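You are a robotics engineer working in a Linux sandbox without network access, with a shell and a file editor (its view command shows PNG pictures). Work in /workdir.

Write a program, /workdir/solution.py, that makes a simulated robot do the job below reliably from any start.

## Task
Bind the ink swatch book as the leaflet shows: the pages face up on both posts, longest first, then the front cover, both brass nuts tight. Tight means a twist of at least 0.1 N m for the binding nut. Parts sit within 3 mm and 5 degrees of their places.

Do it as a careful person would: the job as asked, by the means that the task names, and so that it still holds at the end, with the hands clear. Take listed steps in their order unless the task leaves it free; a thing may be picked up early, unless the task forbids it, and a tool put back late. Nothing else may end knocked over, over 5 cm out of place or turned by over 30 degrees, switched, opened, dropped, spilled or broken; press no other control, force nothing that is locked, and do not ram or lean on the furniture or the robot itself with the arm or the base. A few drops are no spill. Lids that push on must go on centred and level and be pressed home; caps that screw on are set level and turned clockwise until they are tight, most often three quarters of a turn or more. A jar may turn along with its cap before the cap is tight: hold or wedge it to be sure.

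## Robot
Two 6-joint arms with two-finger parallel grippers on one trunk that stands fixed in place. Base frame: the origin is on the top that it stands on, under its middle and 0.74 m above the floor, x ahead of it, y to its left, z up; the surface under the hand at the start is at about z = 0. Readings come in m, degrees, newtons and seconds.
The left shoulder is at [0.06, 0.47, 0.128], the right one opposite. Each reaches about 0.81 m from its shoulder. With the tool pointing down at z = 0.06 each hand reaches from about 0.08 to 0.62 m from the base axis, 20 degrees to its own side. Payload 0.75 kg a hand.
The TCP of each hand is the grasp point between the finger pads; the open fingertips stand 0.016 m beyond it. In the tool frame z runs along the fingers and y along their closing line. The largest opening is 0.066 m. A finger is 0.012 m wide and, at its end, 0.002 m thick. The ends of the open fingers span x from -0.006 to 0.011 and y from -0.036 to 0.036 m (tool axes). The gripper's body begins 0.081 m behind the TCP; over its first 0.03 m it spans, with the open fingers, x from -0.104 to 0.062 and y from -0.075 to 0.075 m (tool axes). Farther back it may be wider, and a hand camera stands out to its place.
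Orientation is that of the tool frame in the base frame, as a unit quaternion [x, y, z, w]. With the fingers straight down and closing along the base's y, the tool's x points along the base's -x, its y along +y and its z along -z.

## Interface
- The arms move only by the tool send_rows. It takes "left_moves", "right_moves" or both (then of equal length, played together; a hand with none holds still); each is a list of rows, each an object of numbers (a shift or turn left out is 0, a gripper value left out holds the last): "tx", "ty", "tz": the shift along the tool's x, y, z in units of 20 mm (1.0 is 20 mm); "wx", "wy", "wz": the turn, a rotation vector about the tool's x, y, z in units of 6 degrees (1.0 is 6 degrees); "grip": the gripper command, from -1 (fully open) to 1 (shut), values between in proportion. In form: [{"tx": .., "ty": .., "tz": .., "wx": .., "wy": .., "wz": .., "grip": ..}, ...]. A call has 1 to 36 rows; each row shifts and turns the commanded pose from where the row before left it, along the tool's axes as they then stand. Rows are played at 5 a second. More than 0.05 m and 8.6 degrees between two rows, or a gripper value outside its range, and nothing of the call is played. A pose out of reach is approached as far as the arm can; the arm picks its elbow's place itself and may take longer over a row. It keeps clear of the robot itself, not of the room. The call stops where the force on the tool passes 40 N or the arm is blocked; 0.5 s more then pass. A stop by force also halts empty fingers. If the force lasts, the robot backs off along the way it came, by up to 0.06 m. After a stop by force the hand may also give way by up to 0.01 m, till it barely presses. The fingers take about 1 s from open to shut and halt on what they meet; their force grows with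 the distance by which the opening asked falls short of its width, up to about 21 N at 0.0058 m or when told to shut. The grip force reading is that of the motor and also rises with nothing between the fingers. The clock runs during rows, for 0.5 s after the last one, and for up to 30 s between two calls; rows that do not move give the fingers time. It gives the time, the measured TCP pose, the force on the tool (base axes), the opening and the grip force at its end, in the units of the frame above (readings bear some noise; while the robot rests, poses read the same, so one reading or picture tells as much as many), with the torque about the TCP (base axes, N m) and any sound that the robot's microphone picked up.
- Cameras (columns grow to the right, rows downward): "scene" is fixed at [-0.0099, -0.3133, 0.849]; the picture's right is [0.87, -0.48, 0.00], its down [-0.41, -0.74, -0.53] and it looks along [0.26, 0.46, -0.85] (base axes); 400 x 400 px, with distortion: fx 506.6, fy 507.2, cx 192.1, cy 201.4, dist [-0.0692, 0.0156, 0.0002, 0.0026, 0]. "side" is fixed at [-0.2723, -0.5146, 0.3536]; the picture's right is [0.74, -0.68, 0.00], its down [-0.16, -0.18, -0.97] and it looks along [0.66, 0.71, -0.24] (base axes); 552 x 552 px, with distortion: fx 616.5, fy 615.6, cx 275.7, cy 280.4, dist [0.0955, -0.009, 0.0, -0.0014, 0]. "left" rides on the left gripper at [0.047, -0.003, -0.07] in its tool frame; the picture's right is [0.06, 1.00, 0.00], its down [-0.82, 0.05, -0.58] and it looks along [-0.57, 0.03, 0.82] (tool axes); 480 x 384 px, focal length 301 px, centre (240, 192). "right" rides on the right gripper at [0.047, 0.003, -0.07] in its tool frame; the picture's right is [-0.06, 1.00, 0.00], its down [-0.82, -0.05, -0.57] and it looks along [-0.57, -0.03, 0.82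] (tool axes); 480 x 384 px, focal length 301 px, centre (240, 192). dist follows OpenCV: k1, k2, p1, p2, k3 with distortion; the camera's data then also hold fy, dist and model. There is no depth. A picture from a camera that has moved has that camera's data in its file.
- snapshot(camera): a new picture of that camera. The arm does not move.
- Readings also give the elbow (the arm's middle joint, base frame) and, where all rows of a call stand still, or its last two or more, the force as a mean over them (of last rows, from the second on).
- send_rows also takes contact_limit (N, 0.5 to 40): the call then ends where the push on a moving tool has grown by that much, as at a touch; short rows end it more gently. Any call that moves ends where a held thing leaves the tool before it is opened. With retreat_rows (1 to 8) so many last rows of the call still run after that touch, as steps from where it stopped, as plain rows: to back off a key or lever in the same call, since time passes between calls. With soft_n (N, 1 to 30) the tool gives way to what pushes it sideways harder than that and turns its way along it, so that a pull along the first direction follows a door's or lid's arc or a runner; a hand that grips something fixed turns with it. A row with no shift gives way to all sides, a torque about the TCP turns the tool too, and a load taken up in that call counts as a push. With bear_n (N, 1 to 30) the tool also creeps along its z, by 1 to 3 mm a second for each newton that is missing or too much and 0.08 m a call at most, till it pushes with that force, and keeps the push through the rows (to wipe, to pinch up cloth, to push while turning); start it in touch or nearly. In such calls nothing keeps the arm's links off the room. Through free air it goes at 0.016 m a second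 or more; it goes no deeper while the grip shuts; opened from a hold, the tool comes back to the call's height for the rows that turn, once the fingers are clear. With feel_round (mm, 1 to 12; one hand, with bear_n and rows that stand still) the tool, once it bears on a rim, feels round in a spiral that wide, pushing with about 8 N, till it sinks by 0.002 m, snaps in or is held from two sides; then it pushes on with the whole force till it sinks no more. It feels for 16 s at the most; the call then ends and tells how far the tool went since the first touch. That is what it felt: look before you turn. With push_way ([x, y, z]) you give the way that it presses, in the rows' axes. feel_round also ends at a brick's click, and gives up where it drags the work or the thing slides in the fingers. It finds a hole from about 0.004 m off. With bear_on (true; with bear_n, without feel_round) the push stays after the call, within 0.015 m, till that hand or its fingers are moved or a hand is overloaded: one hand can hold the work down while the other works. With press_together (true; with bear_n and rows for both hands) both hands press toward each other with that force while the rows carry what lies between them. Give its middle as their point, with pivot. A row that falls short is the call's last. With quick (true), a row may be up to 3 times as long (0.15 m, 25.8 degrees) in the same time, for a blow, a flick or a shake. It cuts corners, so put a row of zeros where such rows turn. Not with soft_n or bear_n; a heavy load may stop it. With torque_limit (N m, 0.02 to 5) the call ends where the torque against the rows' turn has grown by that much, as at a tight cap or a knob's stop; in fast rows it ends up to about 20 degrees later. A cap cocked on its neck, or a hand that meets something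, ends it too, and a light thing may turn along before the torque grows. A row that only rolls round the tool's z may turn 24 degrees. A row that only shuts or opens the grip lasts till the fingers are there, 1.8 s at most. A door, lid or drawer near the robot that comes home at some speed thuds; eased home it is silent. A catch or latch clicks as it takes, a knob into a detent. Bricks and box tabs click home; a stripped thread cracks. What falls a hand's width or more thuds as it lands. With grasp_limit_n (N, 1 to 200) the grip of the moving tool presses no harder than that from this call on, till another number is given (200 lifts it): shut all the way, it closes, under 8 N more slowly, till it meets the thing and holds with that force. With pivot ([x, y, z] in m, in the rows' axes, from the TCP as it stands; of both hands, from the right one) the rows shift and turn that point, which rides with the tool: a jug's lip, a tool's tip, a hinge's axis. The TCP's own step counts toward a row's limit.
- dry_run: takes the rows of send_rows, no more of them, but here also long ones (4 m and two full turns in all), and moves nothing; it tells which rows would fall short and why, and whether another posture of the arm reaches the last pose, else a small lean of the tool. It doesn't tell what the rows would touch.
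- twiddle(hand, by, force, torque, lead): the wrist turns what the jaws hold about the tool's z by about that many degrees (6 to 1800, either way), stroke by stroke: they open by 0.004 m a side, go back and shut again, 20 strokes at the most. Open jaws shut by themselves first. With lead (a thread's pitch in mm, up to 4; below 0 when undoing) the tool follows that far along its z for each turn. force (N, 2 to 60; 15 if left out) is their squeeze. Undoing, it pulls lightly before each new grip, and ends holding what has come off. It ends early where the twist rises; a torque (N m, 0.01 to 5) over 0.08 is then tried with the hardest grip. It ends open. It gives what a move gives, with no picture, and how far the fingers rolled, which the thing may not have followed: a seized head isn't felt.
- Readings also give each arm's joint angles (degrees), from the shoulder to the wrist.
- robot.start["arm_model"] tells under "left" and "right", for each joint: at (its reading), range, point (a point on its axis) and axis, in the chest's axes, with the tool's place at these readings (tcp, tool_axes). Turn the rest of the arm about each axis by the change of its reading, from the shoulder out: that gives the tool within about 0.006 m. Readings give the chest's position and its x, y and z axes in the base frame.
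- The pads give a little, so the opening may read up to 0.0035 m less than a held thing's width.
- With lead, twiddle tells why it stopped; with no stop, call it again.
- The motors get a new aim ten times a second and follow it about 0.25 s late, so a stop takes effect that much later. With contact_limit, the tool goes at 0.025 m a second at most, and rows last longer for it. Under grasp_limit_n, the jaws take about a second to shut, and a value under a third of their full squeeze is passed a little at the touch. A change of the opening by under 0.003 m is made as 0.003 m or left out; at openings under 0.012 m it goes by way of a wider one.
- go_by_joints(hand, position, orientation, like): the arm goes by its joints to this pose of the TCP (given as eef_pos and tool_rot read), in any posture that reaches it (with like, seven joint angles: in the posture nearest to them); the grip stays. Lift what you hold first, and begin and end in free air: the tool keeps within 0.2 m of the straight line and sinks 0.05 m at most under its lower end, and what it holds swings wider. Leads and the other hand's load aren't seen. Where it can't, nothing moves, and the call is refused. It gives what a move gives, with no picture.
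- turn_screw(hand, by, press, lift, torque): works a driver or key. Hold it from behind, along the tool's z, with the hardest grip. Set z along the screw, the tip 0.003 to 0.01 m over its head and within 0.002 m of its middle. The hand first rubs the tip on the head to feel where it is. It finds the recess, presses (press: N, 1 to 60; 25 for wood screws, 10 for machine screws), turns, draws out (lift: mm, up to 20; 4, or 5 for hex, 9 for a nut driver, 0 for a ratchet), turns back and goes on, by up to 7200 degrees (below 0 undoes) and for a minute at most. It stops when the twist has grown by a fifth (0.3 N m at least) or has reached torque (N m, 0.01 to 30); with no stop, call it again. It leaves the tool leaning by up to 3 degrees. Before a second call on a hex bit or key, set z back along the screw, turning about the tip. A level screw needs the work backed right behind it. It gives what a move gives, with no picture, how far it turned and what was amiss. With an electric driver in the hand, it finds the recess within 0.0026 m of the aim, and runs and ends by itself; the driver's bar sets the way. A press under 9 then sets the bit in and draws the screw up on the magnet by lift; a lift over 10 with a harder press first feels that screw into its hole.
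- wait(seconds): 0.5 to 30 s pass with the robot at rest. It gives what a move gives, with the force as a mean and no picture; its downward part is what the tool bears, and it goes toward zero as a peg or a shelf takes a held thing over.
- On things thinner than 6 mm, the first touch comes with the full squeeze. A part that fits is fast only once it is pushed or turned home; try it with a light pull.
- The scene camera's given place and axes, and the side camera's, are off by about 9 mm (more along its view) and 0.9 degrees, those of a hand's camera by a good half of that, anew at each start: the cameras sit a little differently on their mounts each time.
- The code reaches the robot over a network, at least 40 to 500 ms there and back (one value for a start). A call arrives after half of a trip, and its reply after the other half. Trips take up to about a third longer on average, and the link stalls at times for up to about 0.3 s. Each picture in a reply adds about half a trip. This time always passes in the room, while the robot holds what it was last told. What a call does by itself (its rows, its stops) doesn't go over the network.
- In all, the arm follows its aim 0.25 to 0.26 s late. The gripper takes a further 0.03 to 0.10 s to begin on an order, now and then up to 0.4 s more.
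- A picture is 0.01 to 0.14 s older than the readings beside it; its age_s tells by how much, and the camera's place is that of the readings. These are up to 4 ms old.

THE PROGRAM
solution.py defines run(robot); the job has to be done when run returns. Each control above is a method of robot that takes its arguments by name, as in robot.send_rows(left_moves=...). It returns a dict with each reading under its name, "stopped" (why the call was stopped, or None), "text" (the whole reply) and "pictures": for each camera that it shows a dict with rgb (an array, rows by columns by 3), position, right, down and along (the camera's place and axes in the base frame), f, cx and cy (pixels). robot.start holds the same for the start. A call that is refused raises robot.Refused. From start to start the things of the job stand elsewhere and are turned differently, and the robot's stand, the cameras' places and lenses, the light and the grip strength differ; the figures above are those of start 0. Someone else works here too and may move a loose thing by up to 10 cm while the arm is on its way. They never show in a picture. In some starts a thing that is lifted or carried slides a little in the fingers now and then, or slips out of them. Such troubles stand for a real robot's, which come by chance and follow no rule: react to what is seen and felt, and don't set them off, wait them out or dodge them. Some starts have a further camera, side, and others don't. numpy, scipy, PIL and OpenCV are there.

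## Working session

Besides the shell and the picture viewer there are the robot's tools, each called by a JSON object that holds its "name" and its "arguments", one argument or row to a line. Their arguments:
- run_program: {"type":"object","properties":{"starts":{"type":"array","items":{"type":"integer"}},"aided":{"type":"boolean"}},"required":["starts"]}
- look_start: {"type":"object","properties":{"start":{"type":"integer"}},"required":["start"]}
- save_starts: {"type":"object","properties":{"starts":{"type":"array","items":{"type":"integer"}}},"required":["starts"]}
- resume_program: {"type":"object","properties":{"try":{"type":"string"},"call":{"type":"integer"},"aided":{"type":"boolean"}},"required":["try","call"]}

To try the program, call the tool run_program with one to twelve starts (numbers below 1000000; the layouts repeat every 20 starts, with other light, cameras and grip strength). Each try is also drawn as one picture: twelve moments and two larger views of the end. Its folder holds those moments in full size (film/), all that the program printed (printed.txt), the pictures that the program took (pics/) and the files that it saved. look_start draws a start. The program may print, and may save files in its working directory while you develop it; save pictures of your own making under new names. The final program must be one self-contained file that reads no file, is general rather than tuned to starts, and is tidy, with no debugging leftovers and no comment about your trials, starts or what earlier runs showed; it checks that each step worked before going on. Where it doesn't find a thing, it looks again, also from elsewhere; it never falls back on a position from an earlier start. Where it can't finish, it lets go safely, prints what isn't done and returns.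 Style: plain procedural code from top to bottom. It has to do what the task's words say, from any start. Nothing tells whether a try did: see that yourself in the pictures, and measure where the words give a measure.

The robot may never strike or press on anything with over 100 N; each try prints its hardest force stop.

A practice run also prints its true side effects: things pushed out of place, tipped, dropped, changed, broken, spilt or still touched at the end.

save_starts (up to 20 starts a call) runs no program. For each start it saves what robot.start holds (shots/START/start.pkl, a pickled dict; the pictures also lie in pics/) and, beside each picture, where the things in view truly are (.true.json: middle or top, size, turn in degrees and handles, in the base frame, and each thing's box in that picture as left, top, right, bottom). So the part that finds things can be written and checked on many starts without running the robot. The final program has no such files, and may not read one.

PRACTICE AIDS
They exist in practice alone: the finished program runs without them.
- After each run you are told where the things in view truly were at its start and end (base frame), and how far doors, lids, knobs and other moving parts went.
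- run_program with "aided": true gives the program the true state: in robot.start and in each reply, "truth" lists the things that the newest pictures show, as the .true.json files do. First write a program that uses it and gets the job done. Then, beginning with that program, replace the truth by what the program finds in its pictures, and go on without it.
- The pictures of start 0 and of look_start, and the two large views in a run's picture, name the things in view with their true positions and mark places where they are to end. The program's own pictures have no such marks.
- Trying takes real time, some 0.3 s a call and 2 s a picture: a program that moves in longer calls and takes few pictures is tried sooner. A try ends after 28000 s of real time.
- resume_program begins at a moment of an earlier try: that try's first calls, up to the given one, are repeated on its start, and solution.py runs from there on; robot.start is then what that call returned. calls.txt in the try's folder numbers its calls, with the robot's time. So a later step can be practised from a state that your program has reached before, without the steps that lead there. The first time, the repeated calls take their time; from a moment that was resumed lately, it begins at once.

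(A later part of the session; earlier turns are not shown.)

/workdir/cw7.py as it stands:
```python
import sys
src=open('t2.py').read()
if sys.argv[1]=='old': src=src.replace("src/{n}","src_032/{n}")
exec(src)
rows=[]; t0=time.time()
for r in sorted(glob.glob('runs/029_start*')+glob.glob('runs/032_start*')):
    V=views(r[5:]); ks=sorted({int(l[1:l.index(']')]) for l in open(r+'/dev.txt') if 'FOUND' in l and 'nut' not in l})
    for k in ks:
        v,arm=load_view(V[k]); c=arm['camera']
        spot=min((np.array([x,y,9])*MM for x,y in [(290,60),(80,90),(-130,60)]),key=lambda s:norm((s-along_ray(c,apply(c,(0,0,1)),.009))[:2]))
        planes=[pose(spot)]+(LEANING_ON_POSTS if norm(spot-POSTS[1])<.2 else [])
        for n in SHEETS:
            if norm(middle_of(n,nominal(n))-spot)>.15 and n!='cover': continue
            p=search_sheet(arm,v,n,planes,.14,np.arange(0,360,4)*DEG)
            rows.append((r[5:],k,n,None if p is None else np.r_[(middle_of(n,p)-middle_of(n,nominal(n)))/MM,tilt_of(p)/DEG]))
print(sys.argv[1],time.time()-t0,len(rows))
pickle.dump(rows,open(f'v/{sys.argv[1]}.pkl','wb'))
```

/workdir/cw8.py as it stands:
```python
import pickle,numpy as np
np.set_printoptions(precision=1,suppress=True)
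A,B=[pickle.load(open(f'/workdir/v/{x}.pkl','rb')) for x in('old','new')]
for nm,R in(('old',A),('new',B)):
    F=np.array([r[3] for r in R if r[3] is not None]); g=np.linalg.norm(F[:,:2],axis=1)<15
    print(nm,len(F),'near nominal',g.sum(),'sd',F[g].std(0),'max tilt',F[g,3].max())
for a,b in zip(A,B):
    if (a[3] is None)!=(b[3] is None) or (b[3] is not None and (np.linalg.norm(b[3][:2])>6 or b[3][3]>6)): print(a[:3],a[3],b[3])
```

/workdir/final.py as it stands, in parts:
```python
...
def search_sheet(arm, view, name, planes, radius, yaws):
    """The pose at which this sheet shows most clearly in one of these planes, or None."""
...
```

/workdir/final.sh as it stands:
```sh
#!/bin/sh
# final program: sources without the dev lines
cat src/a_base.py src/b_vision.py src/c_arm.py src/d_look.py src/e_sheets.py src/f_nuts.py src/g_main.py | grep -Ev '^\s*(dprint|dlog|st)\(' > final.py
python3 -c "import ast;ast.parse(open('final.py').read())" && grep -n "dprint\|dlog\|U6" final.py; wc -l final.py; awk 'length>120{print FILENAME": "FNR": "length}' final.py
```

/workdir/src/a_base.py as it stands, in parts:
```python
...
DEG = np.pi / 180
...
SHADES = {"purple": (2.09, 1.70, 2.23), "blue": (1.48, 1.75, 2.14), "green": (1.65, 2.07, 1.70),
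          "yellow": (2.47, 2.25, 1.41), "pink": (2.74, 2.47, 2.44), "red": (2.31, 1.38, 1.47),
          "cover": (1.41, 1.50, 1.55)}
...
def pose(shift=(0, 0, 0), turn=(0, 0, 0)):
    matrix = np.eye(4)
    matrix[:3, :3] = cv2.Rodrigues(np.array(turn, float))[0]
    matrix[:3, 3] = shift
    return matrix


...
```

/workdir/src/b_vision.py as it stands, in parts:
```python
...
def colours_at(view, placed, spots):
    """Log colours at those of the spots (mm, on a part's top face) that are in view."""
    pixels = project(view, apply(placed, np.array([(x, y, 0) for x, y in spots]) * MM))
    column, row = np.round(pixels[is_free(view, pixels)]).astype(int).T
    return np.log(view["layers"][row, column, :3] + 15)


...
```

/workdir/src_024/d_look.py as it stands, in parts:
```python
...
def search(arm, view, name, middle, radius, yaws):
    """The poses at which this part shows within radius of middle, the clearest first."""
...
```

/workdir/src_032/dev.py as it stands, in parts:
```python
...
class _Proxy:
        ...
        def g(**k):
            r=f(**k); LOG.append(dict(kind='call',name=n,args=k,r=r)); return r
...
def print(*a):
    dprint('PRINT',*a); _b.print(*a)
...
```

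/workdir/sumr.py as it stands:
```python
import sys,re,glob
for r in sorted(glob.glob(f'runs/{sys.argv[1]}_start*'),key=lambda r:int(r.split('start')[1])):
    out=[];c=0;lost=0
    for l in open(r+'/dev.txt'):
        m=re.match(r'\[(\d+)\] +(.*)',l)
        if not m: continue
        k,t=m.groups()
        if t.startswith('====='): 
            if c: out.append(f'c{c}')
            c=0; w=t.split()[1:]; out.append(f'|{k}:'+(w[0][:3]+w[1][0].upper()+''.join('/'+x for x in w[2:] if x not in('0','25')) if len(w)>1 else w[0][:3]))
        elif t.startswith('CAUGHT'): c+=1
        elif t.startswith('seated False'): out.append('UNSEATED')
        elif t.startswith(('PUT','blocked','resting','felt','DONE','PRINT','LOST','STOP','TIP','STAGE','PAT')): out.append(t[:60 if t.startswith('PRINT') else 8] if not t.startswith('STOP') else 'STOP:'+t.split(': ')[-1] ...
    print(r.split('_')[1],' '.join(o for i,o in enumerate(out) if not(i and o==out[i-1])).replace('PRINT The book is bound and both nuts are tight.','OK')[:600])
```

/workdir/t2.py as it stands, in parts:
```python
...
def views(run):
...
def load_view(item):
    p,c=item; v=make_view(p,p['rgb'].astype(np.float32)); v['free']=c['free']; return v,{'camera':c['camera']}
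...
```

View /workdir/v/a.png

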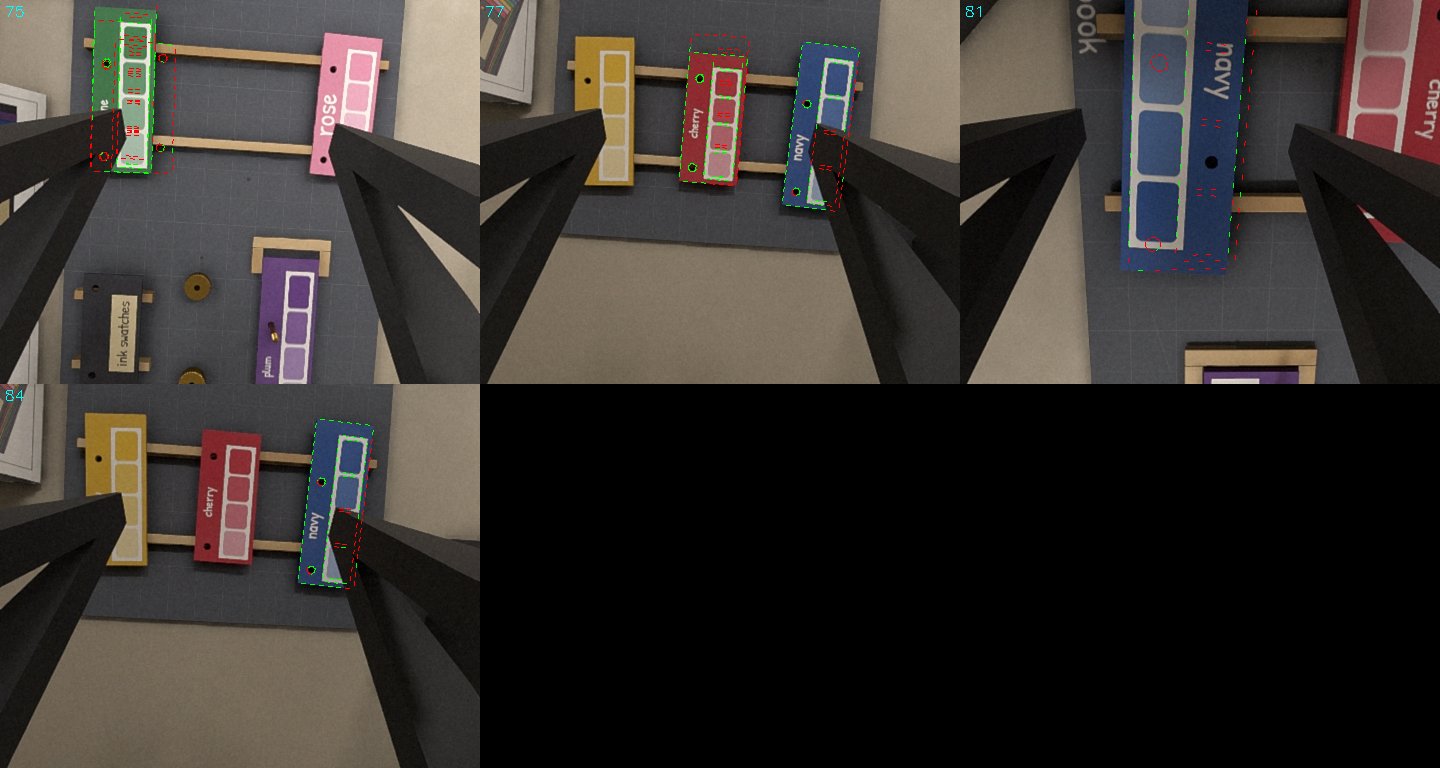

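```bash
cd /workdir && cat > q1.py <<'E'
exec(open('t2.py').read())
V=views('032_start119'); v,arm=load_view(V[77]); c=arm['camera']
_n=sheet_name
def sheet_name(view,placed):
    body = colours_at(view, placed, [(x, y) for x in range(4, 103, 3) for y in (7, 9, 21, 23)])
    light = colours_at(view, placed, [(x, y) for x in range(20, 86, 2) for y in (-20.5, -1.5, 2.5)])
    print('NAME',_n(view,placed),len(body),len(light),np.exp(np.median(body,0))-15); return _n(view,placed)
print(search_sheet(arm,v,'blue',[pose((-.13,.06,.009))],.14,np.arange(0,360,4)*DEG))
E
V=1 python3 q1.py | head -30
```

```text
   score 0.58
    see blue 71 0.93 29 32 [-1.66 -0.38  4.15 -0.77 -0.06  0.75]
    see blue 71 0.93 29 32 [-1.66 -0.37  4.18 -0.76 -0.05  0.74]
NAME None 102 6 [ 48.5  68.  107.5]
   score 0.34
    see blue 42 0.51 7 34 [ 0.55 -3.45  3.29  1.56 -1.69  0.74]
    see blue 46 0.53 12 34 [-1.14 -5.48  9.7  -8.   10.19  3.92]
    see blue 47 0.55 8 34 [-3.06 -2.   -2.67 26.33  3.95  0.93]
    see blue 47 0.55 11 36 [ 6.59 -2.37  0.16  6.67  3.83  1.77]
    see blue 35 0.42 9 34 [  0.48  -3.35   7.18 -18.07   0.65   1.11]
    see blue 33 0.4 7 32 [ -4.16  -2.81   5.   -17.71  -1.29   0.32]
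   score 0.33
    see blue 35 0.3 9 46 [ 1.61  0.69  0.39  0.24 -6.2  -1.08]
    see blue 35 0.3 9 46 [ 1.65  0.69  0.48  0.46 -6.44 -1.07]
    see blue 37 0.31 11 46 [ 1.48  1.5   3.88 24.66  5.18 -2.23]
    see blue 37 0.31 11 46 [ 1.49  1.5   3.89 24.64  5.26 -2.25]
    see blue 35 0.3 10 46 [  1.06   2.08   3.72 -26.12   8.55   0.76]
    see blue 36 0.31 10 46 [  1.83   2.3    5.09 -25.35  11.47   1.2 ]
   score 0.32
    see blue 46 0.53 10 35 [ 2.43 -3.06 -2.88  2.8  -4.36  0.03]
    see blue 40 0.47 11 34 [ 2.45 -3.81 -2.65 -4.84  3.89  2.  ]
    see blue 30 0.34 6 34 [ 2.55 -1.05  0.23 15.02 -5.96 -0.86]
    see blue 47 0.55 8 34 [ 7.02 -3.26 -2.8  26.65  3.73  0.9 ]
    see blue 34 0.41 6 32 [  2.12  -1.87  -2.28 -14.87   1.26   1.31]
    see blue 33 0.4 7 32 [  5.96  -4.1    4.97 -17.7   -1.29   0.31]
None
```

```bash
cd /workdir && sed -i 's/for x in range(20, 86, 2) for y in (-20.5, -1.5, 2.5)/for x in range(6, 102, 2) for y in (-20.5, -1.5, 2.5)/' src/b_vision.py && OMP_NUM_THREADS=1 python3 cw7.py new; python3 cw8.py; ./final.sh; ./b.sh
```

```text
new 81.53647303581238 256
old 201 near nominal 193 sd [0.8 0.9 1.3 1.6] max tilt 20.419944940904628
new 197 near nominal 197 sd [0.8 0.8 1.2 0.7] max tilt 4.271545396748672
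('029_start104', 21, 'cover') [205.9 -47.2 -14.2  10.9] None
('029_start107', 21, 'cover') [209.8 -47.6 -11.1   1.1] None
('032_start112', 21, 'cover') [205.5 -47.7 -13.7  10.2] None
('032_start113', 111, 'cover') [-220.9 -121.4    1.4    6.5] None
('032_start115', 21, 'purple') None [ 0.2 -0.2  0.7  0.7]
('032_start122', 22, 'cover') [205.4 -46.6 -14.9  10.1] None
1423 final.py
```

{"name": "run_program", "arguments": {
  "starts": [124,125,126,127,128,129,130,131,132,133,134,135]
}}

```text
start 124: the program ran to its end; ended at 766 s after 595 calls; force stops 0; side effects: none; picture: runs/033_start124/film.png
truly, at the start (base frame, m): purple swatch page middle [0.368, -0.135, 0.017], turned -88.0 degrees; blue swatch page middle [0.27, 0.295, 0.017], turned -93.0 degrees; green swatch page middle [0.466, -0.135, 0.017], turned -89.0 degrees; yellow swatch page middle [0.466, 0.295, 0.017], turned -87.0 degrees; pink swatch page middle [0.27, -0.135, 0.017], turned -92.0 degrees; red swatch page middle [0.368, 0.295, 0.017], turned -91.0 degrees; front cover middle [0.468, 0.08, 0.017], turned -90.0 degrees; binding nut middle [0.38, 0.131, 0.012], turned 63.0 degrees; binding nut middle [0.393, 0.035, 0.012], turned 90.0 degrees; back cover middle [0.308, 0.08, 0.023], turned -90.0 degrees; grey project board middle [0.368, 0.08, 0.008], turned -90.0 degrees; swatch book leaflet middle [0.633, 0.079, 0.133], turned -90.0 degrees
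truly, at the end (base frame, m): purple swatch page middle [0.308, 0.084, 0.011], turned -90.0 degrees; blue swatch page middle [0.308, 0.088, 0.014], turned -89.0 degrees; green swatch page middle [0.308, 0.091, 0.017], turned -90.0 degrees; yellow swatch page middle [0.308, 0.095, 0.02], turned -90.0 degrees; pink swatch page middle [0.308, 0.1, 0.023], turned -90.0 degrees; red swatch page middle [0.308, 0.104, 0.026], turned -89.0 degrees; front cover middle [0.308, 0.109, 0.029], turned -90.0 degrees; binding nut middle [0.323, 0.149, 0.037], turned 35.0 degrees; binding nut middle [0.323, 0.069, 0.037], turned 75.0 degrees; back cover middle [0.308, 0.08, 0.023], turned -90.0 degrees; grey project board middle [0.368, 0.08, 0.008], turned -90.0 degrees
The book is bound and both nuts are tight.

start 125: the program ran to its end; ended at 737 s after 538 calls; force stops 0; side effects: none; picture: runs/033_start125/film.png
truly, at the start (base frame, m): purple swatch page middle [0.318, -0.185, 0.017], turned -88.0 degrees; blue swatch page middle [0.22, 0.245, 0.017], turned -93.0 degrees; green swatch page middle [0.416, -0.185, 0.017], turned -89.0 degrees; yellow swatch page middle [0.416, 0.245, 0.017], turned -87.0 degrees; pink swatch page middle [0.22, -0.185, 0.017], turned -92.0 degrees; red swatch page middle [0.318, 0.245, 0.017], turned -91.0 degrees; front cover middle [0.418, 0.03, 0.017], turned -90.0 degrees; binding nut middle [0.343, 0.075, 0.012], turned 90.0 degrees; binding nut middle [0.356, 0.01, 0.012], turned 154.0 degrees; grey project board middle [0.318, 0.03, 0.008], turned -90.0 degrees; back cover middle [0.258, 0.03, 0.023], turned -90.0 degrees; swatch book leaflet middle [0.586, 0.03, 0.133], turned -90.0 degrees
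truly, at the end (base frame, m): purple swatch page middle [0.259, 0.031, 0.011], turned -90.0 degrees; blue swatch page middle [0.26, 0.034, 0.014], turned -90.0 degrees; green swatch page middle [0.26, 0.038, 0.017], turned -89.0 degrees; yellow swatch page middle [0.26, 0.043, 0.02], turned -90.0 degrees; pink swatch page middle [0.259, 0.046, 0.023], turned -90.0 degrees; red swatch page middle [0.26, 0.05, 0.026], turned -90.0 degrees; front cover middle [0.26, 0.055, 0.029], turned -90.0 degrees; binding nut middle [0.274, 0.096, 0.037], turned 71.0 degrees; binding nut middle [0.275, 0.016, 0.037], turned 138.0 degrees; back cover middle [0.26, 0.027, 0.023], turned -90.0 degrees; grey project board middle [0.319, 0.027, 0.008], turned -90.0 degrees
The book is bound and both nuts are tight.

start 126: the program ran to its end; ended at 628 s after 527 calls; force stops 0; side effects: none; picture: runs/033_start126/film.png
truly, at the start (base frame, m): purple swatch page middle [0.318, -0.085, 0.017], turned -88.0 degrees; blue swatch page middle [0.22, 0.345, 0.017], turned -93.0 degrees; green swatch page middle [0.416, -0.085, 0.017], turned -89.0 degrees; yellow swatch page middle [0.416, 0.345, 0.017], turned -87.0 degrees; pink swatch page middle [0.22, -0.085, 0.017], turned -92.0 degrees; red swatch page middle [0.318, 0.345, 0.017], turned -91.0 degrees; front cover middle [0.418, 0.13, 0.017], turned -90.0 degrees; binding nut middle [0.343, 0.175, 0.012], turned 90.0 degrees; binding nut middle [0.363, 0.088, 0.012], turned -50.0 degrees; grey project board middle [0.318, 0.13, 0.008], turned -90.0 degrees; back cover middle [0.258, 0.13, 0.023], turned -90.0 degrees; swatch book leaflet middle [0.586, 0.13, 0.133], turned -90.0 degrees
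truly, at the end (base frame, m): purple swatch page middle [0.258, 0.132, 0.011], turned -90.0 degrees; blue swatch page middle [0.259, 0.137, 0.014], turned -89.0 degrees; green swatch page middle [0.259, 0.14, 0.017], turned -90.0 degrees; yellow swatch page middle [0.258, 0.144, 0.02], turned -90.0 degrees; pink swatch page middle [0.258, 0.148, 0.023], turned -90.0 degrees; red swatch page middle [0.258, 0.152, 0.026], turned -90.0 degrees; front cover middle [0.259, 0.158, 0.029], turned -90.0 degrees; binding nut middle [0.273, 0.198, 0.037], turned 74.0 degrees; binding nut middle [0.273, 0.118, 0.037], turned -68.0 degrees; grey project board middle [0.318, 0.129, 0.008], turned -90.0 degrees; back cover middle [0.258, 0.129, 0.023], turned -90.0 degrees; swatch book leaflet middle [0.586, 0.13, 0.133], turned -90.0 degrees
The book is bound and both nuts are tight.

start 127: the program ran to its end; ended at 656 s after 512 calls; force stops 0; side effects: none; picture: runs/033_start127/film.png
truly, at the start (base frame, m): purple swatch page middle [0.368, -0.135, 0.017], turned -88.0 degrees; blue swatch page middle [0.27, 0.295, 0.017], turned -93.0 degrees; green swatch page middle [0.466, -0.135, 0.017], turned -89.0 degrees; yellow swatch page middle [0.466, 0.295, 0.017], turned -87.0 degrees; pink swatch page middle [0.27, -0.135, 0.017], turned -92.0 degrees; red swatch page middle [0.368, 0.295, 0.017], turned -91.0 degrees; front cover middle [0.468, 0.08, 0.017], turned -90.0 degrees; binding nut middle [0.393, 0.125, 0.012], turned 90.0 degrees; binding nut middle [0.385, 0.057, 0.012], turned -142.0 degrees; back cover middle [0.308, 0.08, 0.023], turned -90.0 degrees; grey project board middle [0.368, 0.08, 0.008], turned -90.0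 degrees; swatch book leaflet middle [0.636, 0.08, 0.133], turned -90.0 degrees
truly, at the end (base frame, m): purple swatch page middle [0.308, 0.083, 0.011], turned -90.0 degrees; blue swatch page middle [0.308, 0.087, 0.014], turned -89.0 degrees; green swatch page middle [0.308, 0.092, 0.017], turned -90.0 degrees; yellow swatch page middle [0.308, 0.095, 0.02], turned -90.0 degrees; pink swatch page middle [0.308, 0.099, 0.023], turned -89.0 degrees; red swatch page middle [0.308, 0.104, 0.026], turned -90.0 degrees; front cover middle [0.308, 0.108, 0.029], turned -90.0 degrees; binding nut middle [0.323, 0.149, 0.037], turned 75.0 degrees; binding nut middle [0.323, 0.069, 0.037], turned -147.0 degrees; back cover middle [0.308, 0.08, 0.023], turned -90.0 degrees; grey project board middle [0.368, 0.08, 0.008], turned -90.0 degrees
The book is bound and both nuts are tight.

start 128: the program ran to its end; ended at 727 s after 547 calls; force stops 0; side effects: none; picture: runs/033_start128/film.png
truly, at the start (base frame, m): purple swatch page middle [0.318, -0.085, 0.017], turned -88.0 degrees; blue swatch page middle [0.22, 0.345, 0.017], turned -93.0 degrees; green swatch page middle [0.416, -0.085, 0.017], turned -89.0 degrees; yellow swatch page middle [0.416, 0.345, 0.017], turned -87.0 degrees; pink swatch page middle [0.22, -0.085, 0.017], turned -92.0 degrees; red swatch page middle [0.318, 0.345, 0.017], turned -91.0 degrees; front cover middle [0.418, 0.13, 0.017], turned -90.0 degrees; binding nut middle [0.343, 0.175, 0.012], turned 90.0 degrees; binding nut middle [0.355, 0.11, 0.012], turned 29.0 degrees; grey project board middle [0.318, 0.13, 0.008], turned -90.0 degrees; back cover middle [0.258, 0.13, 0.023], turned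 -90.0 degrees; swatch book leaflet middle [0.586, 0.13, 0.133], turned -90.0 degrees
truly, at the end (base frame, m): purple swatch page middle [0.258, 0.134, 0.011], turned -90.0 degrees; blue swatch page middle [0.257, 0.139, 0.014], turned -90.0 degrees; green swatch page middle [0.258, 0.143, 0.017], turned -89.0 degrees; yellow swatch page middle [0.258, 0.147, 0.02], turned -90.0 degrees; pink swatch page middle [0.258, 0.151, 0.023], turned -90.0 degrees; red swatch page middle [0.257, 0.155, 0.026], turned -90.0 degrees; front cover middle [0.258, 0.16, 0.029], turned -90.0 degrees; binding nut middle [0.273, 0.199, 0.037], turned 74.0 degrees; binding nut middle [0.273, 0.119, 0.037], turned 5.0 degrees; back cover middle [0.258, 0.13, 0.023], turned -90.0 degrees; grey project board middle [0.318, 0.13, 0.008], turned -90.0 degrees; swatch book leaflet middle [0.586, 0.13, 0.133], turned -90.0 degrees
The book is bound and both nuts are tight.

start 129: the program ran to its end; ended at 779 s after 536 calls; force stops 0; side effects: none; picture: runs/033_start129/film.png
truly, at the start (base frame, m): purple swatch page middle [0.318, -0.085, 0.017], turned -88.0 degrees; blue swatch page middle [0.22, 0.345, 0.017], turned -93.0 degrees; green swatch page middle [0.416, -0.085, 0.017], turned -89.0 degrees; yellow swatch page middle [0.416, 0.345, 0.017], turned -87.0 degrees; pink swatch page middle [0.22, -0.085, 0.017], turned -92.0 degrees; red swatch page middle [0.318, 0.345, 0.017], turned -91.0 degrees; front cover middle [0.418, 0.13, 0.017], turned -90.0 degrees; binding nut middle [0.343, 0.175, 0.012], turned 90.0 degrees; binding nut middle [0.354, 0.073, 0.012], turned -103.0 degrees; grey project board middle [0.318, 0.13,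 0.008], turned -90.0 degrees; back cover middle [0.258, 0.13, 0.023], turned -90.0 degrees; swatch book leaflet middle [0.584, 0.121, 0.133], turned -90.0 degrees
truly, at the end (base frame, m): purple swatch page middle [0.258, 0.134, 0.011], turned -90.0 degrees; blue swatch page middle [0.257, 0.137, 0.014], turned -90.0 degrees; green swatch page middle [0.258, 0.142, 0.017], turned -90.0 degrees; yellow swatch page middle [0.258, 0.146, 0.02], turned -90.0 degrees; pink swatch page middle [0.258, 0.15, 0.023], turned -90.0 degrees; red swatch page middle [0.258, 0.154, 0.026], turned -90.0 degrees; front cover middle [0.257, 0.159, 0.029], turned -90.0 degrees; binding nut middle [0.273, 0.199, 0.037], turned 62.0 degrees; binding nut middle [0.273, 0.119, 0.037], turned -124.0 degrees; back cover middle [0.258, 0.13, 0.023], turned -90.0 degrees; grey project board middle [0.318, 0.13, 0.008], turned -90.0 degrees; swatch book leaflet middle [0.584, 0.121, 0.133], turned -90.0 degrees
The book is bound and both nuts are tight.

start 130: the program ran to its end; ended at 661 s after 502 calls; force stops 0; side effects: none; picture: runs/033_start130/film.png
truly, at the start (base frame, m): purple swatch page middle [0.368, -0.035, 0.017], turned -88.0 degrees; blue swatch page middle [0.27, 0.395, 0.017], turned -93.0 degrees; green swatch page middle [0.466, -0.035, 0.017], turned -89.0 degrees; yellow swatch page middle [0.466, 0.395, 0.017], turned -87.0 degrees; pink swatch page middle [0.27, -0.035, 0.017], turned -92.0 degrees; red swatch page middle [0.368, 0.395, 0.017], turned -91.0 degrees; front cover middle [0.468, 0.18, 0.017], turned -90.0 degrees; binding nut middle [0.393, 0.225, 0.012], turned 90.0 degrees; binding nut middle [0.393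, 0.135, 0.012], turned 90.0 degrees; back cover middle [0.308, 0.18, 0.023], turned -90.0 degrees; grey project board middle [0.368, 0.18, 0.008], turned -90.0 degrees; swatch book leaflet middle [0.636, 0.18, 0.133], turned -90.0 degrees
truly, at the end (base frame, m): purple swatch page middle [0.308, 0.184, 0.011], turned -90.0 degrees; blue swatch page middle [0.308, 0.188, 0.014], turned -90.0 degrees; green swatch page middle [0.308, 0.192, 0.017], turned -90.0 degrees; yellow swatch page middle [0.308, 0.196, 0.02], turned -90.0 degrees; pink swatch page middle [0.307, 0.201, 0.023], turned -90.0 degrees; red swatch page middle [0.307, 0.204, 0.026], turned -90.0 degrees; front cover middle [0.307, 0.209, 0.029], turned -90.0 degrees; binding nut middle [0.323, 0.249, 0.037], turned 75.0 degrees; binding nut middle [0.323, 0.169, 0.037], turned 72.0 degrees; back cover middle [0.308, 0.18, 0.023], turned -90.0 degrees; grey project board middle [0.368, 0.18, 0.008], turned -90.0 degrees; swatch book leaflet middle [0.636, 0.18, 0.133], turned -90.0 degrees
The book is bound and both nuts are tight.

start 131: the program ran to its end; ended at 813 s after 537 calls; force stops 0; side effects: none; picture: runs/033_start131/film.png
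truly, at the start (base frame, m): purple swatch page middle [0.318, -0.085, 0.017], turned -88.0 degrees; blue swatch page middle [0.22, 0.345, 0.017], turned -93.0 degrees; green swatch page middle [0.416, -0.085, 0.017], turned -89.0 degrees; yellow swatch page middle [0.416, 0.345, 0.017], turned -87.0 degrees; pink swatch page middle [0.22, -0.085, 0.017], turned -92.0 degrees; red swatch page middle [0.318, 0.345, 0.017], turned -91.0 degrees; front cover middle [0.418, 0.13, 0.017], turned -90.0 degrees; binding nut middle [0.362, 0.191, 0.012], turned -108.0 degrees; binding nut middle [0.343, 0.085, 0.012], turned 90.0 degrees; grey project board middle [0.318, 0.13, 0.008], turned -90.0 degrees; back cover middle [0.258, 0.13, 0.023], turned -90.0 degrees; swatch book leaflet middle [0.586, 0.13, 0.133], turned -90.0 degrees
truly, at the end (base frame, m): purple swatch page middle [0.258, 0.134, 0.011], turned -90.0 degrees; blue swatch page middle [0.258, 0.138, 0.014], turned -90.0 degrees; green swatch page middle [0.258, 0.141, 0.017], turned -90.0 degrees; yellow swatch page middle [0.258, 0.145, 0.02], turned -90.0 degrees; pink swatch page middle [0.258, 0.15, 0.023], turned -90.0 degrees; red swatch page middle [0.258, 0.154, 0.026], turned -90.0 degrees; front cover middle [0.258, 0.159, 0.029], turned -90.0 degrees; binding nut middle [0.273, 0.199, 0.037], turned -111.0 degrees; binding nut middle [0.273, 0.119, 0.037], turned 79.0 degrees; grey project board middle [0.318, 0.13, 0.008], turned -90.0 degrees; back cover middle [0.258, 0.13, 0.023], turned -90.0 degrees; swatch book leaflet middle [0.586, 0.13, 0.133], turned -90.0 degrees
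The book is bound and both nuts are tight.

start 132: the program ran to its end; ended at 701 s after 508 calls; force stops 0; side effects: none; picture: runs/033_start132/film.png
truly, at the start (base frame, m): purple swatch page middle [0.368, -0.135, 0.017], turned -88.0 degrees; blue swatch page middle [0.27, 0.295, 0.017], turned -93.0 degrees; green swatch page middle [0.466, -0.135, 0.017], turned -89.0 degrees; yellow swatch page middle [0.466, 0.295, 0.017], turned -87.0 degrees; pink swatch page middle [0.27, -0.135, 0.017], turned -92.0 degrees; red swatch page middle [0.368, 0.295, 0.017], turned -91.0 degrees; front cover middle [0.468, 0.08, 0.017], turned -90.0 degrees; binding nut middle [0.393, 0.125, 0.012], turned 90.0 degrees; binding nut middle [0.393, 0.035, 0.012], turned 90.0 degrees; back cover middle [0.308, 0.08, 0.023], turned -90.0 degrees; grey project board middle [0.368, 0.08, 0.008], turned -90.0 degrees; swatch book leaflet middle [0.634, 0.061, 0.133], turned -90.0 degrees
truly, at the end (base frame, m): purple swatch page middle [0.308, 0.084, 0.011], turned -90.0 degrees; blue swatch page middle [0.308, 0.087, 0.014], turned -90.0 degrees; green swatch page middle [0.309, 0.092, 0.017], turned -90.0 degrees; yellow swatch page middle [0.309, 0.095, 0.02], turned -90.0 degrees; pink swatch page middle [0.309, 0.099, 0.023], turned -90.0 degrees; red swatch page middle [0.308, 0.103, 0.026], turned -90.0 degrees; front cover middle [0.308, 0.109, 0.029], turned -90.0 degrees; binding nut middle [0.323, 0.149, 0.037], turned 63.0 degrees; binding nut middle [0.323, 0.069, 0.037], turned 70.0 degrees; back cover middle [0.308, 0.08, 0.023], turned -90.0 degrees; grey project board middle [0.368, 0.08, 0.008], turned -90.0 degrees
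The book is bound and both nuts are tight.

start 133: the program ran to its end; ended at 767 s after 525 calls; force stops 0; side effects: none; picture: runs/033_start133/film.png
truly, at the start (base frame, m): purple swatch page middle [0.368, -0.135, 0.017], turned -88.0 degrees; blue swatch page middle [0.27, 0.295, 0.017], turned -93.0 degrees; green swatch page middle [0.466, -0.135, 0.017], turned -89.0 degrees; yellow swatch page middle [0.466, 0.295, 0.017], turned -87.0 degrees; pink swatch page middle [0.27, -0.135, 0.017], turned -92.0 degrees; red swatch page middle [0.368, 0.295, 0.017], turned -91.0 degrees; front cover middle [0.468, 0.08, 0.017], turned -90.0 degrees; binding nut middle [0.393, 0.125, 0.012], turned 90.0 degrees; binding nut middle [0.393, 0.035, 0.012], turned 90.0 degrees; back cover middle [0.308, 0.08, 0.023], turned -90.0 degrees; grey project board middle [0.368, 0.08, 0.008], turned -90.0 degrees; swatch book leaflet middle [0.636, 0.08, 0.133], turned -90.0 degrees
truly, at the end (base frame, m): purple swatch page middle [0.309, 0.083, 0.011], turned -90.0 degrees; blue swatch page middle [0.309, 0.086, 0.014], turned -89.0 degrees; green swatch page middle [0.309, 0.09, 0.017], turned -89.0 degrees; yellow swatch page middle [0.309, 0.094, 0.02], turned -89.0 degrees; pink swatch page middle [0.308, 0.098, 0.023], turned -89.0 degrees; red swatch page middle [0.308, 0.102, 0.026], turned -89.0 degrees; front cover middle [0.308, 0.107, 0.029], turned -89.0 degrees; binding nut middle [0.323, 0.148, 0.037], turned 72.0 degrees; binding nut middle [0.324, 0.068, 0.037], turned 68.0 degrees; back cover middle [0.309, 0.079, 0.023], turned -90.0 degrees; grey project board middle [0.369, 0.079, 0.008], turned -90.0 degrees
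The book is bound and both nuts are tight.

start 134: the program ran to its end; ended at 719 s after 532 calls; force stops 0; side effects: none; picture: runs/033_start134/film.png
truly, at the start (base frame, m): purple swatch page middle [0.318, -0.085, 0.017], turned -88.0 degrees; blue swatch page middle [0.22, 0.345, 0.017], turned -93.0 degrees; green swatch page middle [0.416, -0.085, 0.017], turned -89.0 degrees; yellow swatch page middle [0.416, 0.345, 0.017], turned -87.0 degrees; pink swatch page middle [0.22, -0.085, 0.017], turned -92.0 degrees; red swatch page middle [0.318, 0.345, 0.017], turned -91.0 degrees; front cover middle [0.418, 0.13, 0.017], turned -90.0 degrees; binding nut middle [0.343, 0.175, 0.012], turned 90.0 degrees; binding nut middle [0.343, 0.085, 0.012], turned 90.0 degrees; grey project board middle [0.318, 0.13, 0.008], turned -90.0 degrees; back cover middle [0.258, 0.13, 0.023], turned -90.0 degrees; swatch book leaflet middle [0.586, 0.13, 0.133], turned -90.0 degrees
truly, at the end (base frame, m): purple swatch page middle [0.257, 0.135, 0.011], turned -90.0 degrees; blue swatch page middle [0.258, 0.139, 0.014], turned -90.0 degrees; green swatch page middle [0.258, 0.143, 0.017], turned -90.0 degrees; yellow swatch page middle [0.257, 0.146, 0.02], turned -90.0 degrees; pink swatch page middle [0.258, 0.15, 0.023], turned -90.0 degrees; red swatch page middle [0.258, 0.154, 0.026], turned -90.0 degrees; front cover middle [0.257, 0.16, 0.029], turned -90.0 degrees; binding nut middle [0.272, 0.2, 0.037], turned 66.0 degrees; binding nut middle [0.272, 0.12, 0.037], turned 72.0 degrees; back cover middle [0.257, 0.131, 0.023], turned -90.0 degrees; grey project board middle [0.317, 0.13, 0.008], turned -90.0 degrees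; swatch book leaflet middle [0.586, 0.13, 0.133], turned -90.0 degrees
The book is bound and both nuts are tight.

start 135: the program ran to its end; ended at 773 s after 506 calls; force stops 0; side effects: none; picture: runs/033_start135/film.png
truly, at the start (base frame, m): purple swatch page middle [0.368, -0.135, 0.017], turned -88.0 degrees; blue swatch page middle [0.27, 0.295, 0.017], turned -93.0 degrees; green swatch page middle [0.466, -0.135, 0.017], turned -89.0 degrees; yellow swatch page middle [0.466, 0.295, 0.017], turned -87.0 degrees; pink swatch page middle [0.27, -0.135, 0.017], turned -92.0 degrees; red swatch page middle [0.368, 0.295, 0.017], turned -91.0 degrees; front cover middle [0.468, 0.08, 0.017], turned -90.0 degrees; binding nut middle [0.393, 0.125, 0.012], turned 90.0 degrees; binding nut middle [0.393, 0.035, 0.012], turned 90.0 degrees; back cover middle [0.308, 0.08, 0.023], turned -90.0 degrees; grey project board middle [0.368, 0.08, 0.008], turned -90.0 degrees; swatch book leaflet middle [0.636, 0.08, 0.133], turned -90.0 degrees
truly, at the end (base frame, m): purple swatch page middle [0.307, 0.086, 0.011], turned -90.0 degrees; blue swatch page middle [0.306, 0.09, 0.014], turned -90.0 degrees; green swatch page middle [0.307, 0.094, 0.017], turned -89.0 degrees; yellow swatch page middle [0.306, 0.097, 0.02], turned -89.0 degrees; pink swatch page middle [0.306, 0.102, 0.023], turned -90.0 degrees; red swatch page middle [0.306, 0.106, 0.026], turned -90.0 degrees; front cover middle [0.307, 0.11, 0.029], turned -90.0 degrees; binding nut middle [0.321, 0.151, 0.037], turned 75.0 degrees; binding nut middle [0.322, 0.071, 0.037], turned 75.0 degrees; back cover middle [0.307, 0.082, 0.023], turned -90.0 degrees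; grey project board middle [0.367, 0.082, 0.008], turned -90.0 degrees
The book is bound and both nuts are tight.
```

```bash
cd /workdir && cp solution.py good_033.py && rm -rf src_033 && cp -r src src_033 && python3 sumr.py 033; grep -h "stroke" runs/033_start131/dev.txt | cut -c1-150
```

```text
start124 |21:purR |87:bluL c1 |155:greR |190:yelL/24 |227:pinL/23 |261:redL/24 c2 |322:covL/26 |354:nutL |445:nutL |454:nutL |566:rec |580:rec OK
start125 |21:purR/26 |90:bluL/26 c1 |138:greR/26 |173:yelL/26 |207:pinR/27 UNSEATED c1 |245:pinL |248:redL |283:covL/26 c1 |327:nutL |417:nutL |510:rec |524:rec OK
start126 |23:purL |75:bluL/10 |113:greL |154:yelL/24 c1 |198:pinL |233:redL |277:covL/23 UNSEATED |307:covL/28 |322:nutL |412:nutL |499:rec |513:rec OK
start127 |21:purR c1 |90:bluL |126:greR |163:yelL/24 |196:pinR/26 |237:redL |268:covL/24 |312:nutL |399:nutL |484:rec |497:rec OK
start128 |23:purL c2 |78:bluL/10 |115:greR |165:yelL |232:pinL/24 |264:redL/24 |300:covL/23 |334:nutL |429:nutL |519:rec |532:rec OK
start129 |22:purL/24 c1 |72:bluL/10 |115:greR/26 |165:yelL c4 |220:pinL/24 c1 |262:redL/24 |294:covL/24 |326:nutL |415:nutL |507:rec |521:rec OK
start130 |22:purL/24 c1 |71:bluL |107:greL/24 |155:yelL/24 |186:pinL/24 |226:redL/24 |262:covL/22 |293:nutL |381:nutL |474:rec |487:rec OK
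start131 |22:purL c1 |73:bluL/11 c1 |116:greR/26 |165:yelL/24 c1 |212:pinL/24 |243:redL/24 c2 |283:covL/23 |313:nutL |319:nutL |408:nutL c2 |509:rec |522:rec OK
start132 |21:purR |85:bluL/24 |121:greR |156:yelL |191:pinL/24 |224:redL |258:covL UNSEATED |290:covL/26 |305:nutL |393:nutL |481:rec |494:rec OK
start133 |21:purR |86:bluL |122:greR/26 c1 |163:yelL |202:pinR/26 c1 |247:redL |282:covL/24 |314:nutL |406:nutL |497:rec |510:rec OK
start134 |22:purL/24 c1 |68:bluL/11 c2 |119:greR/26 |174:yelL/24 |216:pinL/24 |250:redL/24 |284:covL/22 c1 |321:nutL |406:nutL |412:nutL |504:rec |517:rec OK
start135 |21:purR |81:bluL c1 |123:greR |159:yelL/24 c1 |200:pinL/24 |233:redL |263:covL/24 |295:nutL c1 |391:nutL |479:rec |492:rec OK
[362]   stroke 40.7 False -144 0.0224 [-0.5, 1.0, 0.1] [-0.13, -0.03, 0.09] [-0.25 -0.29 43.61]
[367]   stroke 40.4 False -144 0.0224 [0.7, -0.7, -0.5] [-0.04, 0.04, 0.08] [-0.38 -0.29 43.18]
[372]   stroke 39.8 False -145 0.0224 [0.6, 0.1, -0.5] [-0.01, -0.1, 0.01] [-0.61 -0.89 42.78]
[377]   stroke 38.8 False -145 0.0224 [0.2, 0.4, -0.4] [-0.05, -0.06, 0.06] [-0.6  -0.41 42.81]
[382]   stroke 37.8 False -144 0.0224 [-0.4, 0.2, 0.6] [-0.04, 0.03, 0.08] [ 0.03 -0.25 42.94]
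[387]   stroke 37.0 False -145 0.0224 [0.7, -1.7, -0.2] [0.04, 0.01, 0.06] [-0.43  0.39 42.48]
[392]   stroke 36.8 False -145 0.0224 [0.2, 0.4, 0.1] [0.14, 0.01, 0.1] [-0.2  -1.52 42.51]
[397]   stroke 35.8 True 84 0.0224 [0.4, -0.1, 0.2] [0.03, 0.02, -0.24] [ 0.68 -0.58 42.27]
[402]   stroke 35.9 True 76 0.0224 [-0.3, 0.5, -0.1] [-0.1, 0.0, -0.17] [ 0.44 -0.47 41.82]
[460]   stroke 41.2 False -143 0.0228 [-1.4, 2.7, 0.8] [-0.1, -0.05, 0.08] [-0.07 -0.89 43.06]
[465]   stroke 40.7 False -145 0.0228 [0.9, -0.6, 0.0] [-0.02, 0.0, 0.05] [-0.74 -0.79 41.83]
[472]   stroke 40.0 False -145 0.0228 [-2.2, 0.4, 4.3] [0.24, 0.0, 0.06] [ 0.4   0.51 44.56]
[477]   stroke 39.2 False -145 0.0228 [-0.1, -0.8, 0.9] [0.01, 0.02, 0.09] [-0.73 -0.42 42.49]
[482]   stroke 38.5 False -145 0.0228 [-2.5, 0.4, -0.5] [-0.13, -0.07, 0.06] [-0.57 -0.16 41.48]
[488]   stroke 37.8 False -144 0.0228 [2.6, -3.3, -0.2] [-0.09, -0.01, 0.09] [-0.19 -0.97 44.16]
[494]   stroke 37.2 False -145 0.023 [-0.9, -0.1, 1.0] [-0.18, -0.05, 0.12] [-0.33 -0.52 42.28]
[500]   stroke 36.5 True 86 0.0228 [0.8, 0.6, -1.5] [-0.13, -0.04, -0.15] [-0.17  0.9  45.6 ]
[505]   stroke 35.7 True 66 0.0224 [-0.6, 1.2, -0.4] [-0.11, -0.04, -0.2] [-0.26 -0.24 47.16]
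[519]   stroke 35.7 True 108 0.0224 [0.6, 0.7, 0.7] [-0.04, 0.01, -0.24] [ 1.68 -1.98 43.77]
[533]   stroke 36.1 True 125 0.0224 [-0.9, 0.8, -2.2] [-0.14, -0.03, -0.2] [-0.59 -0.03 43.35]
```

```bash
cd /workdir && for a in "126 296 322" "132 280 305" "125 234 248"; do set -- $a; echo "--- $1"; awk -F'[][]' -v a=$2 -v b=$3 '$2>=a && $2<=b' runs/033_start$1/dev.txt | grep -v "grid\|score\|nut\|lies" | cut -c1-135 | uniq | head -26; done
```

```text
--- 126
[296]     see cover 47 0.96 16 17 [-0.02 -0.02  0.01  0.11 -0.11  0.04]
[296]   holes [ 1.56  1.19 43.96  1.56  1.38 44.41] rel 27.0 [-0.4, -0.8, 2.3]
[298]     see cover 47 0.96 15 17 [ 0.02  0.01  0.11  0.12  0.07 -0.01]
[298]     see cover 47 0.96 15 17 [ 0.02  0.01  0.11  0.11  0.07 -0.01]
[298]   holes [ 0.2  -0.28 40.21  0.19 -0.1  40.2 ] rel 27.0 [1.0, -1.3, 2.1]
[300]     see cover 48 0.98 17 17 [ 0.04  0.03  0.01 -0.21  0.02 -0.02]
[300]   holes [ 0.81 -0.41 35.34  0.81 -0.65 35.39] rel 27.1 [1.1, -0.9, 1.5]
[302]     see cover 47 0.96 16 17 [-0.08 -0.02 -0.15  0.27 -0.19  0.01]
[302]   holes [ 0.18  0.7  31.8   0.18  0.8  31.95] rel 27.0 [-0.4, -0.3, 2.2]
[304]     see cover 45 0.92 14 17 [-0.05 -0.02 -0.49  0.06 -0.62  0.01]
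[304]   holes [ 0.4   0.77 27.74  0.39  0.89 28.78] rel 26.9 [-0.4, -1.2, 4.5]
[306]     see cover 50 0.93 14 17 [ 0.38  0.58 -0.23 -0.69 -3.14  0.22]
[307]   seated False [ 0.31  0.63 24.3   0.19  0.97 28.68] 0.024 3.215571670006534
[307] ===== cover left 0 28
[309]     see cover 48 0.6 12 34 [-1.73 -1.51  1.13 -0.66  0.56  3.19]
[309]     see cover 48 0.6 12 34 [-1.73 -1.51  1.13 -0.67  0.56  3.19]
[309]     see cover 48 0.6 12 34 [-1.76 -1.52  1.08 -0.49  0.5   3.19]
[309]     see cover 35 0.44 7 34 [-0.77 -1.32  1.88 23.33  0.94  3.09]
[309]     see cover 39 0.49 8 34 [-0.11 -0.89  1.84 -7.5   2.66  2.88]
[309]     see cover 48 0.6 12 34 [-1.73 -1.51  1.12 -0.67  0.56  3.19]
[309]     see cover 68 0.92 24 28 [-2.09 -1.49  0.33 -0.55 -0.01  3.17]
[311]     see cover 65 0.92 24 27 [-0.04  0.11 -0.55  0.57 -0.07 -0.11]
[314]     see cover 57 0.92 19 22 [ 0.2  -0.12  0.24  0.17 -0.05 -0.03]
[315]   grasp miss [-0.59  1.22 -0.4 ]
[316]   gap 0.0515
[317]     see cover 45 0.96 15 17 [-0.38 -0.37 -0.3  -0.02  0.26 -0.02]
--- 132
[281]     see cover 37 0.77 13 17 [-0.07 -0.   -0.49  0.28 -0.44 -0.02]
[281]     see cover 37 0.77 13 17 [-0.08 -0.   -0.49  0.28 -0.44 -0.02]
[281]   holes [-0.35  0.25 36.01 -0.36 -0.1  36.6 ] rel 26.5 [-3.2, 3.3, 0.6]
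[283]     see cover 37 0.79 14 17 [ 0.19 -0.03  0.58 -0.83  0.23  0.1 ]
[283]     see cover 37 0.79 13 17 [ 0.32 -0.04  0.99 -1.43  0.6   0.16]
[283]   holes [-0.26 -0.29 32.33 -0.26 -0.34 31.94] rel 26.5 [-3.1, 3.7, 0.8]
[285]     see cover 37 0.79 12 17 [ 0.11 -0.02  0.39 -0.52  0.38  0.03]
[285]   holes [ 0.95  0.26 28.8   0.95  0.38 28.39] rel 26.4 [-0.3, 0.3, 3.6]
[287]     see cover 39 0.83 13 17 [-0.01 -0.04 -0.28  0.1  -0.51  0.02]
[287]   holes [ 1.16  0.6  27.72  1.16  0.95 28.31] rel 26.5 [-0.5, 2.4, 9.9]
[289]     see cover 44 0.81 14 17 [ 0.99  0.19  2.59  5.01 -0.32  0.29]
[289]     see cover 44 0.81 14 17 [ 0.99  0.18  2.59  5.01 -0.32  0.29]
[290]   seated False [ 0.91  0.19 27.98  0.91  0.57 28.45] 0.024 5.0193480442783365
[290] ===== cover left 0 26
[292]     see cover 32 0.44 20 28 [ 1.83 -0.16 -0.42 -0.19 -0.64 -0.02]
[292]     see cover 58 0.79 24 28 [ 2.1   3.27  0.61 -0.65  0.85 -0.05]
[292]     see cover 34 0.47 15 28 [ 2.37  1.17  5.13 18.77  2.22 -0.82]
[292]     see cover 43 0.6 11 28 [ 2.38  3.95  3.91 20.58  1.07 -0.4 ]
[294]     see cover 52 0.83 21 23 [ 0.01  0.33 -0.47  0.27 -0.89  0.05]
[297]     see cover 41 0.76 13 17 [ 0.17 -0.18 -0.25  0.02  0.15  0.06]
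[298]   grasp miss [ 0.14  0.46 -0.46]
[299]   gap 0.0512
[300]     see cover 25 0.57 15 17 [-0.38 -0.29  1.71 -0.15 -4.31  0.23]
[300]     see cover 38 0.83 13 17 [-1.28 -1.62  0.17 -0.59  0.39 -0.13]
[300]   holes [-0.11 -1.35 27.7  -0.11 -1.2  27.63] rel 28.2 [0.4, 0.6, 0.0]
[302]     see cover 42 0.79 14 17 [-0.14 -0.77  0.77 -1.57 -0.11  0.04]
--- 125
[234]     see pink 42 0.86 14 15 [ 0.16  0.05  0.42 -0.01  0.35 -0.05]
[234]   holes [-0.1   1.33 29.55 -0.1   1.12 29.05] rel 22.8 [0.1, 0.4, 2.9]
[236]     see pink 45 0.92 14 15 [-0.31  0.04 -0.36  0.13 -0.48 -0.03]
[236]   holes [-1.27  1.26 28.93 -1.27  1.01 28.73] rel 23.1 [-0.2, 0.0, 6.4]
[236]    CAUGHT [ 0.51 -0.45  0.  ]
[238]     see pink 40 0.82 14 15 [ 0.21 -0.09  0.53 -0.15  0.59  0.1 ]
[238]   holes [ 0.15 -0.33 32.83  0.14 -0.29 31.72] rel 22.8 [1.3, 4.9, -2.0]
[240]     see pink 41 0.84 13 15 [-0.03  0.03  0.23  0.05  0.15 -0.03]
[240]   holes [ 0.63  0.02 28.07  0.63  0.08 27.44] rel 22.8 [-1.2, -3.1, 0.0]
[242]     see pink 41 0.84 13 15 [-0.21  0.06  0.21  0.17 -0.04 -0.02]
[242]   holes [ 0.26 -0.59 24.38  0.26 -0.58 24.32] rel 23.2 [-0.1, -3.1, 1.1]
[244]     see pink 51 0.88 8 15 [-0.93 -0.24  3.    3.57  0.36  0.04]
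[245]   seated False [-0.94 -0.26 21.85 -0.94 -0.19 21.36] 0.018000000000000002 3.5891067224835465
[245] ===== pink left 0 25
[248]     see pink 79 0.93 21 25 [ 1.35 -0.76 -2.44 -1.58 -1.1   0.16]
[248] ===== red left 0 25
```

```bash
cd /workdir && ./final.sh && cat > lint.py <<'E'
import ast,re,builtins,collections
src=open('final.py').read(); t=ast.parse(src)
loads=collections.Counter(n.id for n in ast.walk(t) if isinstance(n,ast.Name) and isinstance(n.ctx,ast.Load))
top=[]
for n in t.body:
    if isinstance(n,(ast.FunctionDef,ast.ClassDef)): top.append(n.name)
    elif isinstance(n,ast.Assign): top+=[x.id for tg in n.targets for x in ast.walk(tg) if isinstance(x,ast.Name) and isinstance(x.ctx,ast.Store)]
    elif isinstance(n,(ast.Import,ast.ImportFrom)): top+=[(a.asname or a.name) for a in n.names]
print('unused top:',[x for x in top if not loads[x]],'dups:',[x for x,c in collections.Counter(top).items() if c>1])
for f in t.body:
    if isinstance(f,ast.FunctionDef):
        st={n.id for n in ast.walk(f) if isinstance(n,ast.Name) and isinstance(n.ctx,ast.Store)}|{a.arg for a in ast.walk(f) if isinstance(a,ast.arg)}|{g.name for g in ast.walk(f) if isinstance(g,(ast.FunctionDef,ast.ExceptHandler)) and g is not f and g.name}
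        ld={n.id for n in ast.walk(f) if isinstance(n,ast.Name) and isinstance(n.ctx,ast.Load)}
        if st-ld-{'_'}: print(f.name,'unused',st-ld-{'_'})
        u=ld-st-set(top)-set(dir(builtins))
        if u: print(f.name,'UNDEFINED',u)
        if st&set(top): print(f.name,'shadows',st&set(top))
keys=collections.Counter(re.findall(r'"(\w+)"',src)); print('keys once:',[k for k,c in keys.items() if c==1])
print([ (i+1,l) for i,l in enumerate(src.split('\n')) if re.search(r'\b(start \d|trial|debug|runs?\b|TODO)',l) or l!=l.rstrip()])
E
python3 lint.py; grep -n "^# ---" final.py; python3 - <<'E'
import re
s=open('/workdir/final.py').read()
print([s[:m.start()].count('\n')+1 for m in re.finditer(r'\n\n\n\n',s)], [s[:m.start()].count('\n')+2 for m in re.finditer(r'[^\n]\n(\n)?def ',s)], repr(s[-40:]))
E
```

```text
1423 final.py
unused top: ['run'] dups: []
keys once: ['_eef_pos', '_tool_rot', 'position', 'down', 'along', 'arm_model', 'axis', 'at', 'point', 'tcp', 'tool_axes', '_finger_gap', 'tx', 'ty', 'tz', 'wx', 'wy', 'wz', '_moves', 'text', '_ft_force', 'cx', 'cy', 'torque']
[(757, '        left["book"] = yawed((x, y + 0.08, BOARD_TOP), -90 * DEG)  # a trial frame to aim the camera by'), (1415, 'def run(robot):')]
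56:# ---------------------------------------------------------------- poses
107:# ---------------------------------------------------------------- models of the parts
228:# ---------------------------------------------------------------- finding models in pictures
436:# ---------------------------------------------------------------- the arms
673:# ---------------------------------------------------------------- getting about
736:# ---------------------------------------------------------------- finding the book
809:# ---------------------------------------------------------------- finding the parts
956:# ---------------------------------------------------------------- taking hold of parts
1109:# ---------------------------------------------------------------- the sheets
1200:# ---------------------------------------------------------------- the nuts
1386:# ---------------------------------------------------------------- the job
[] [57, 111, 229, 737, 1110, 1387] 'to_do)}.")\n    clear_hands(robot, arms)\n'
```

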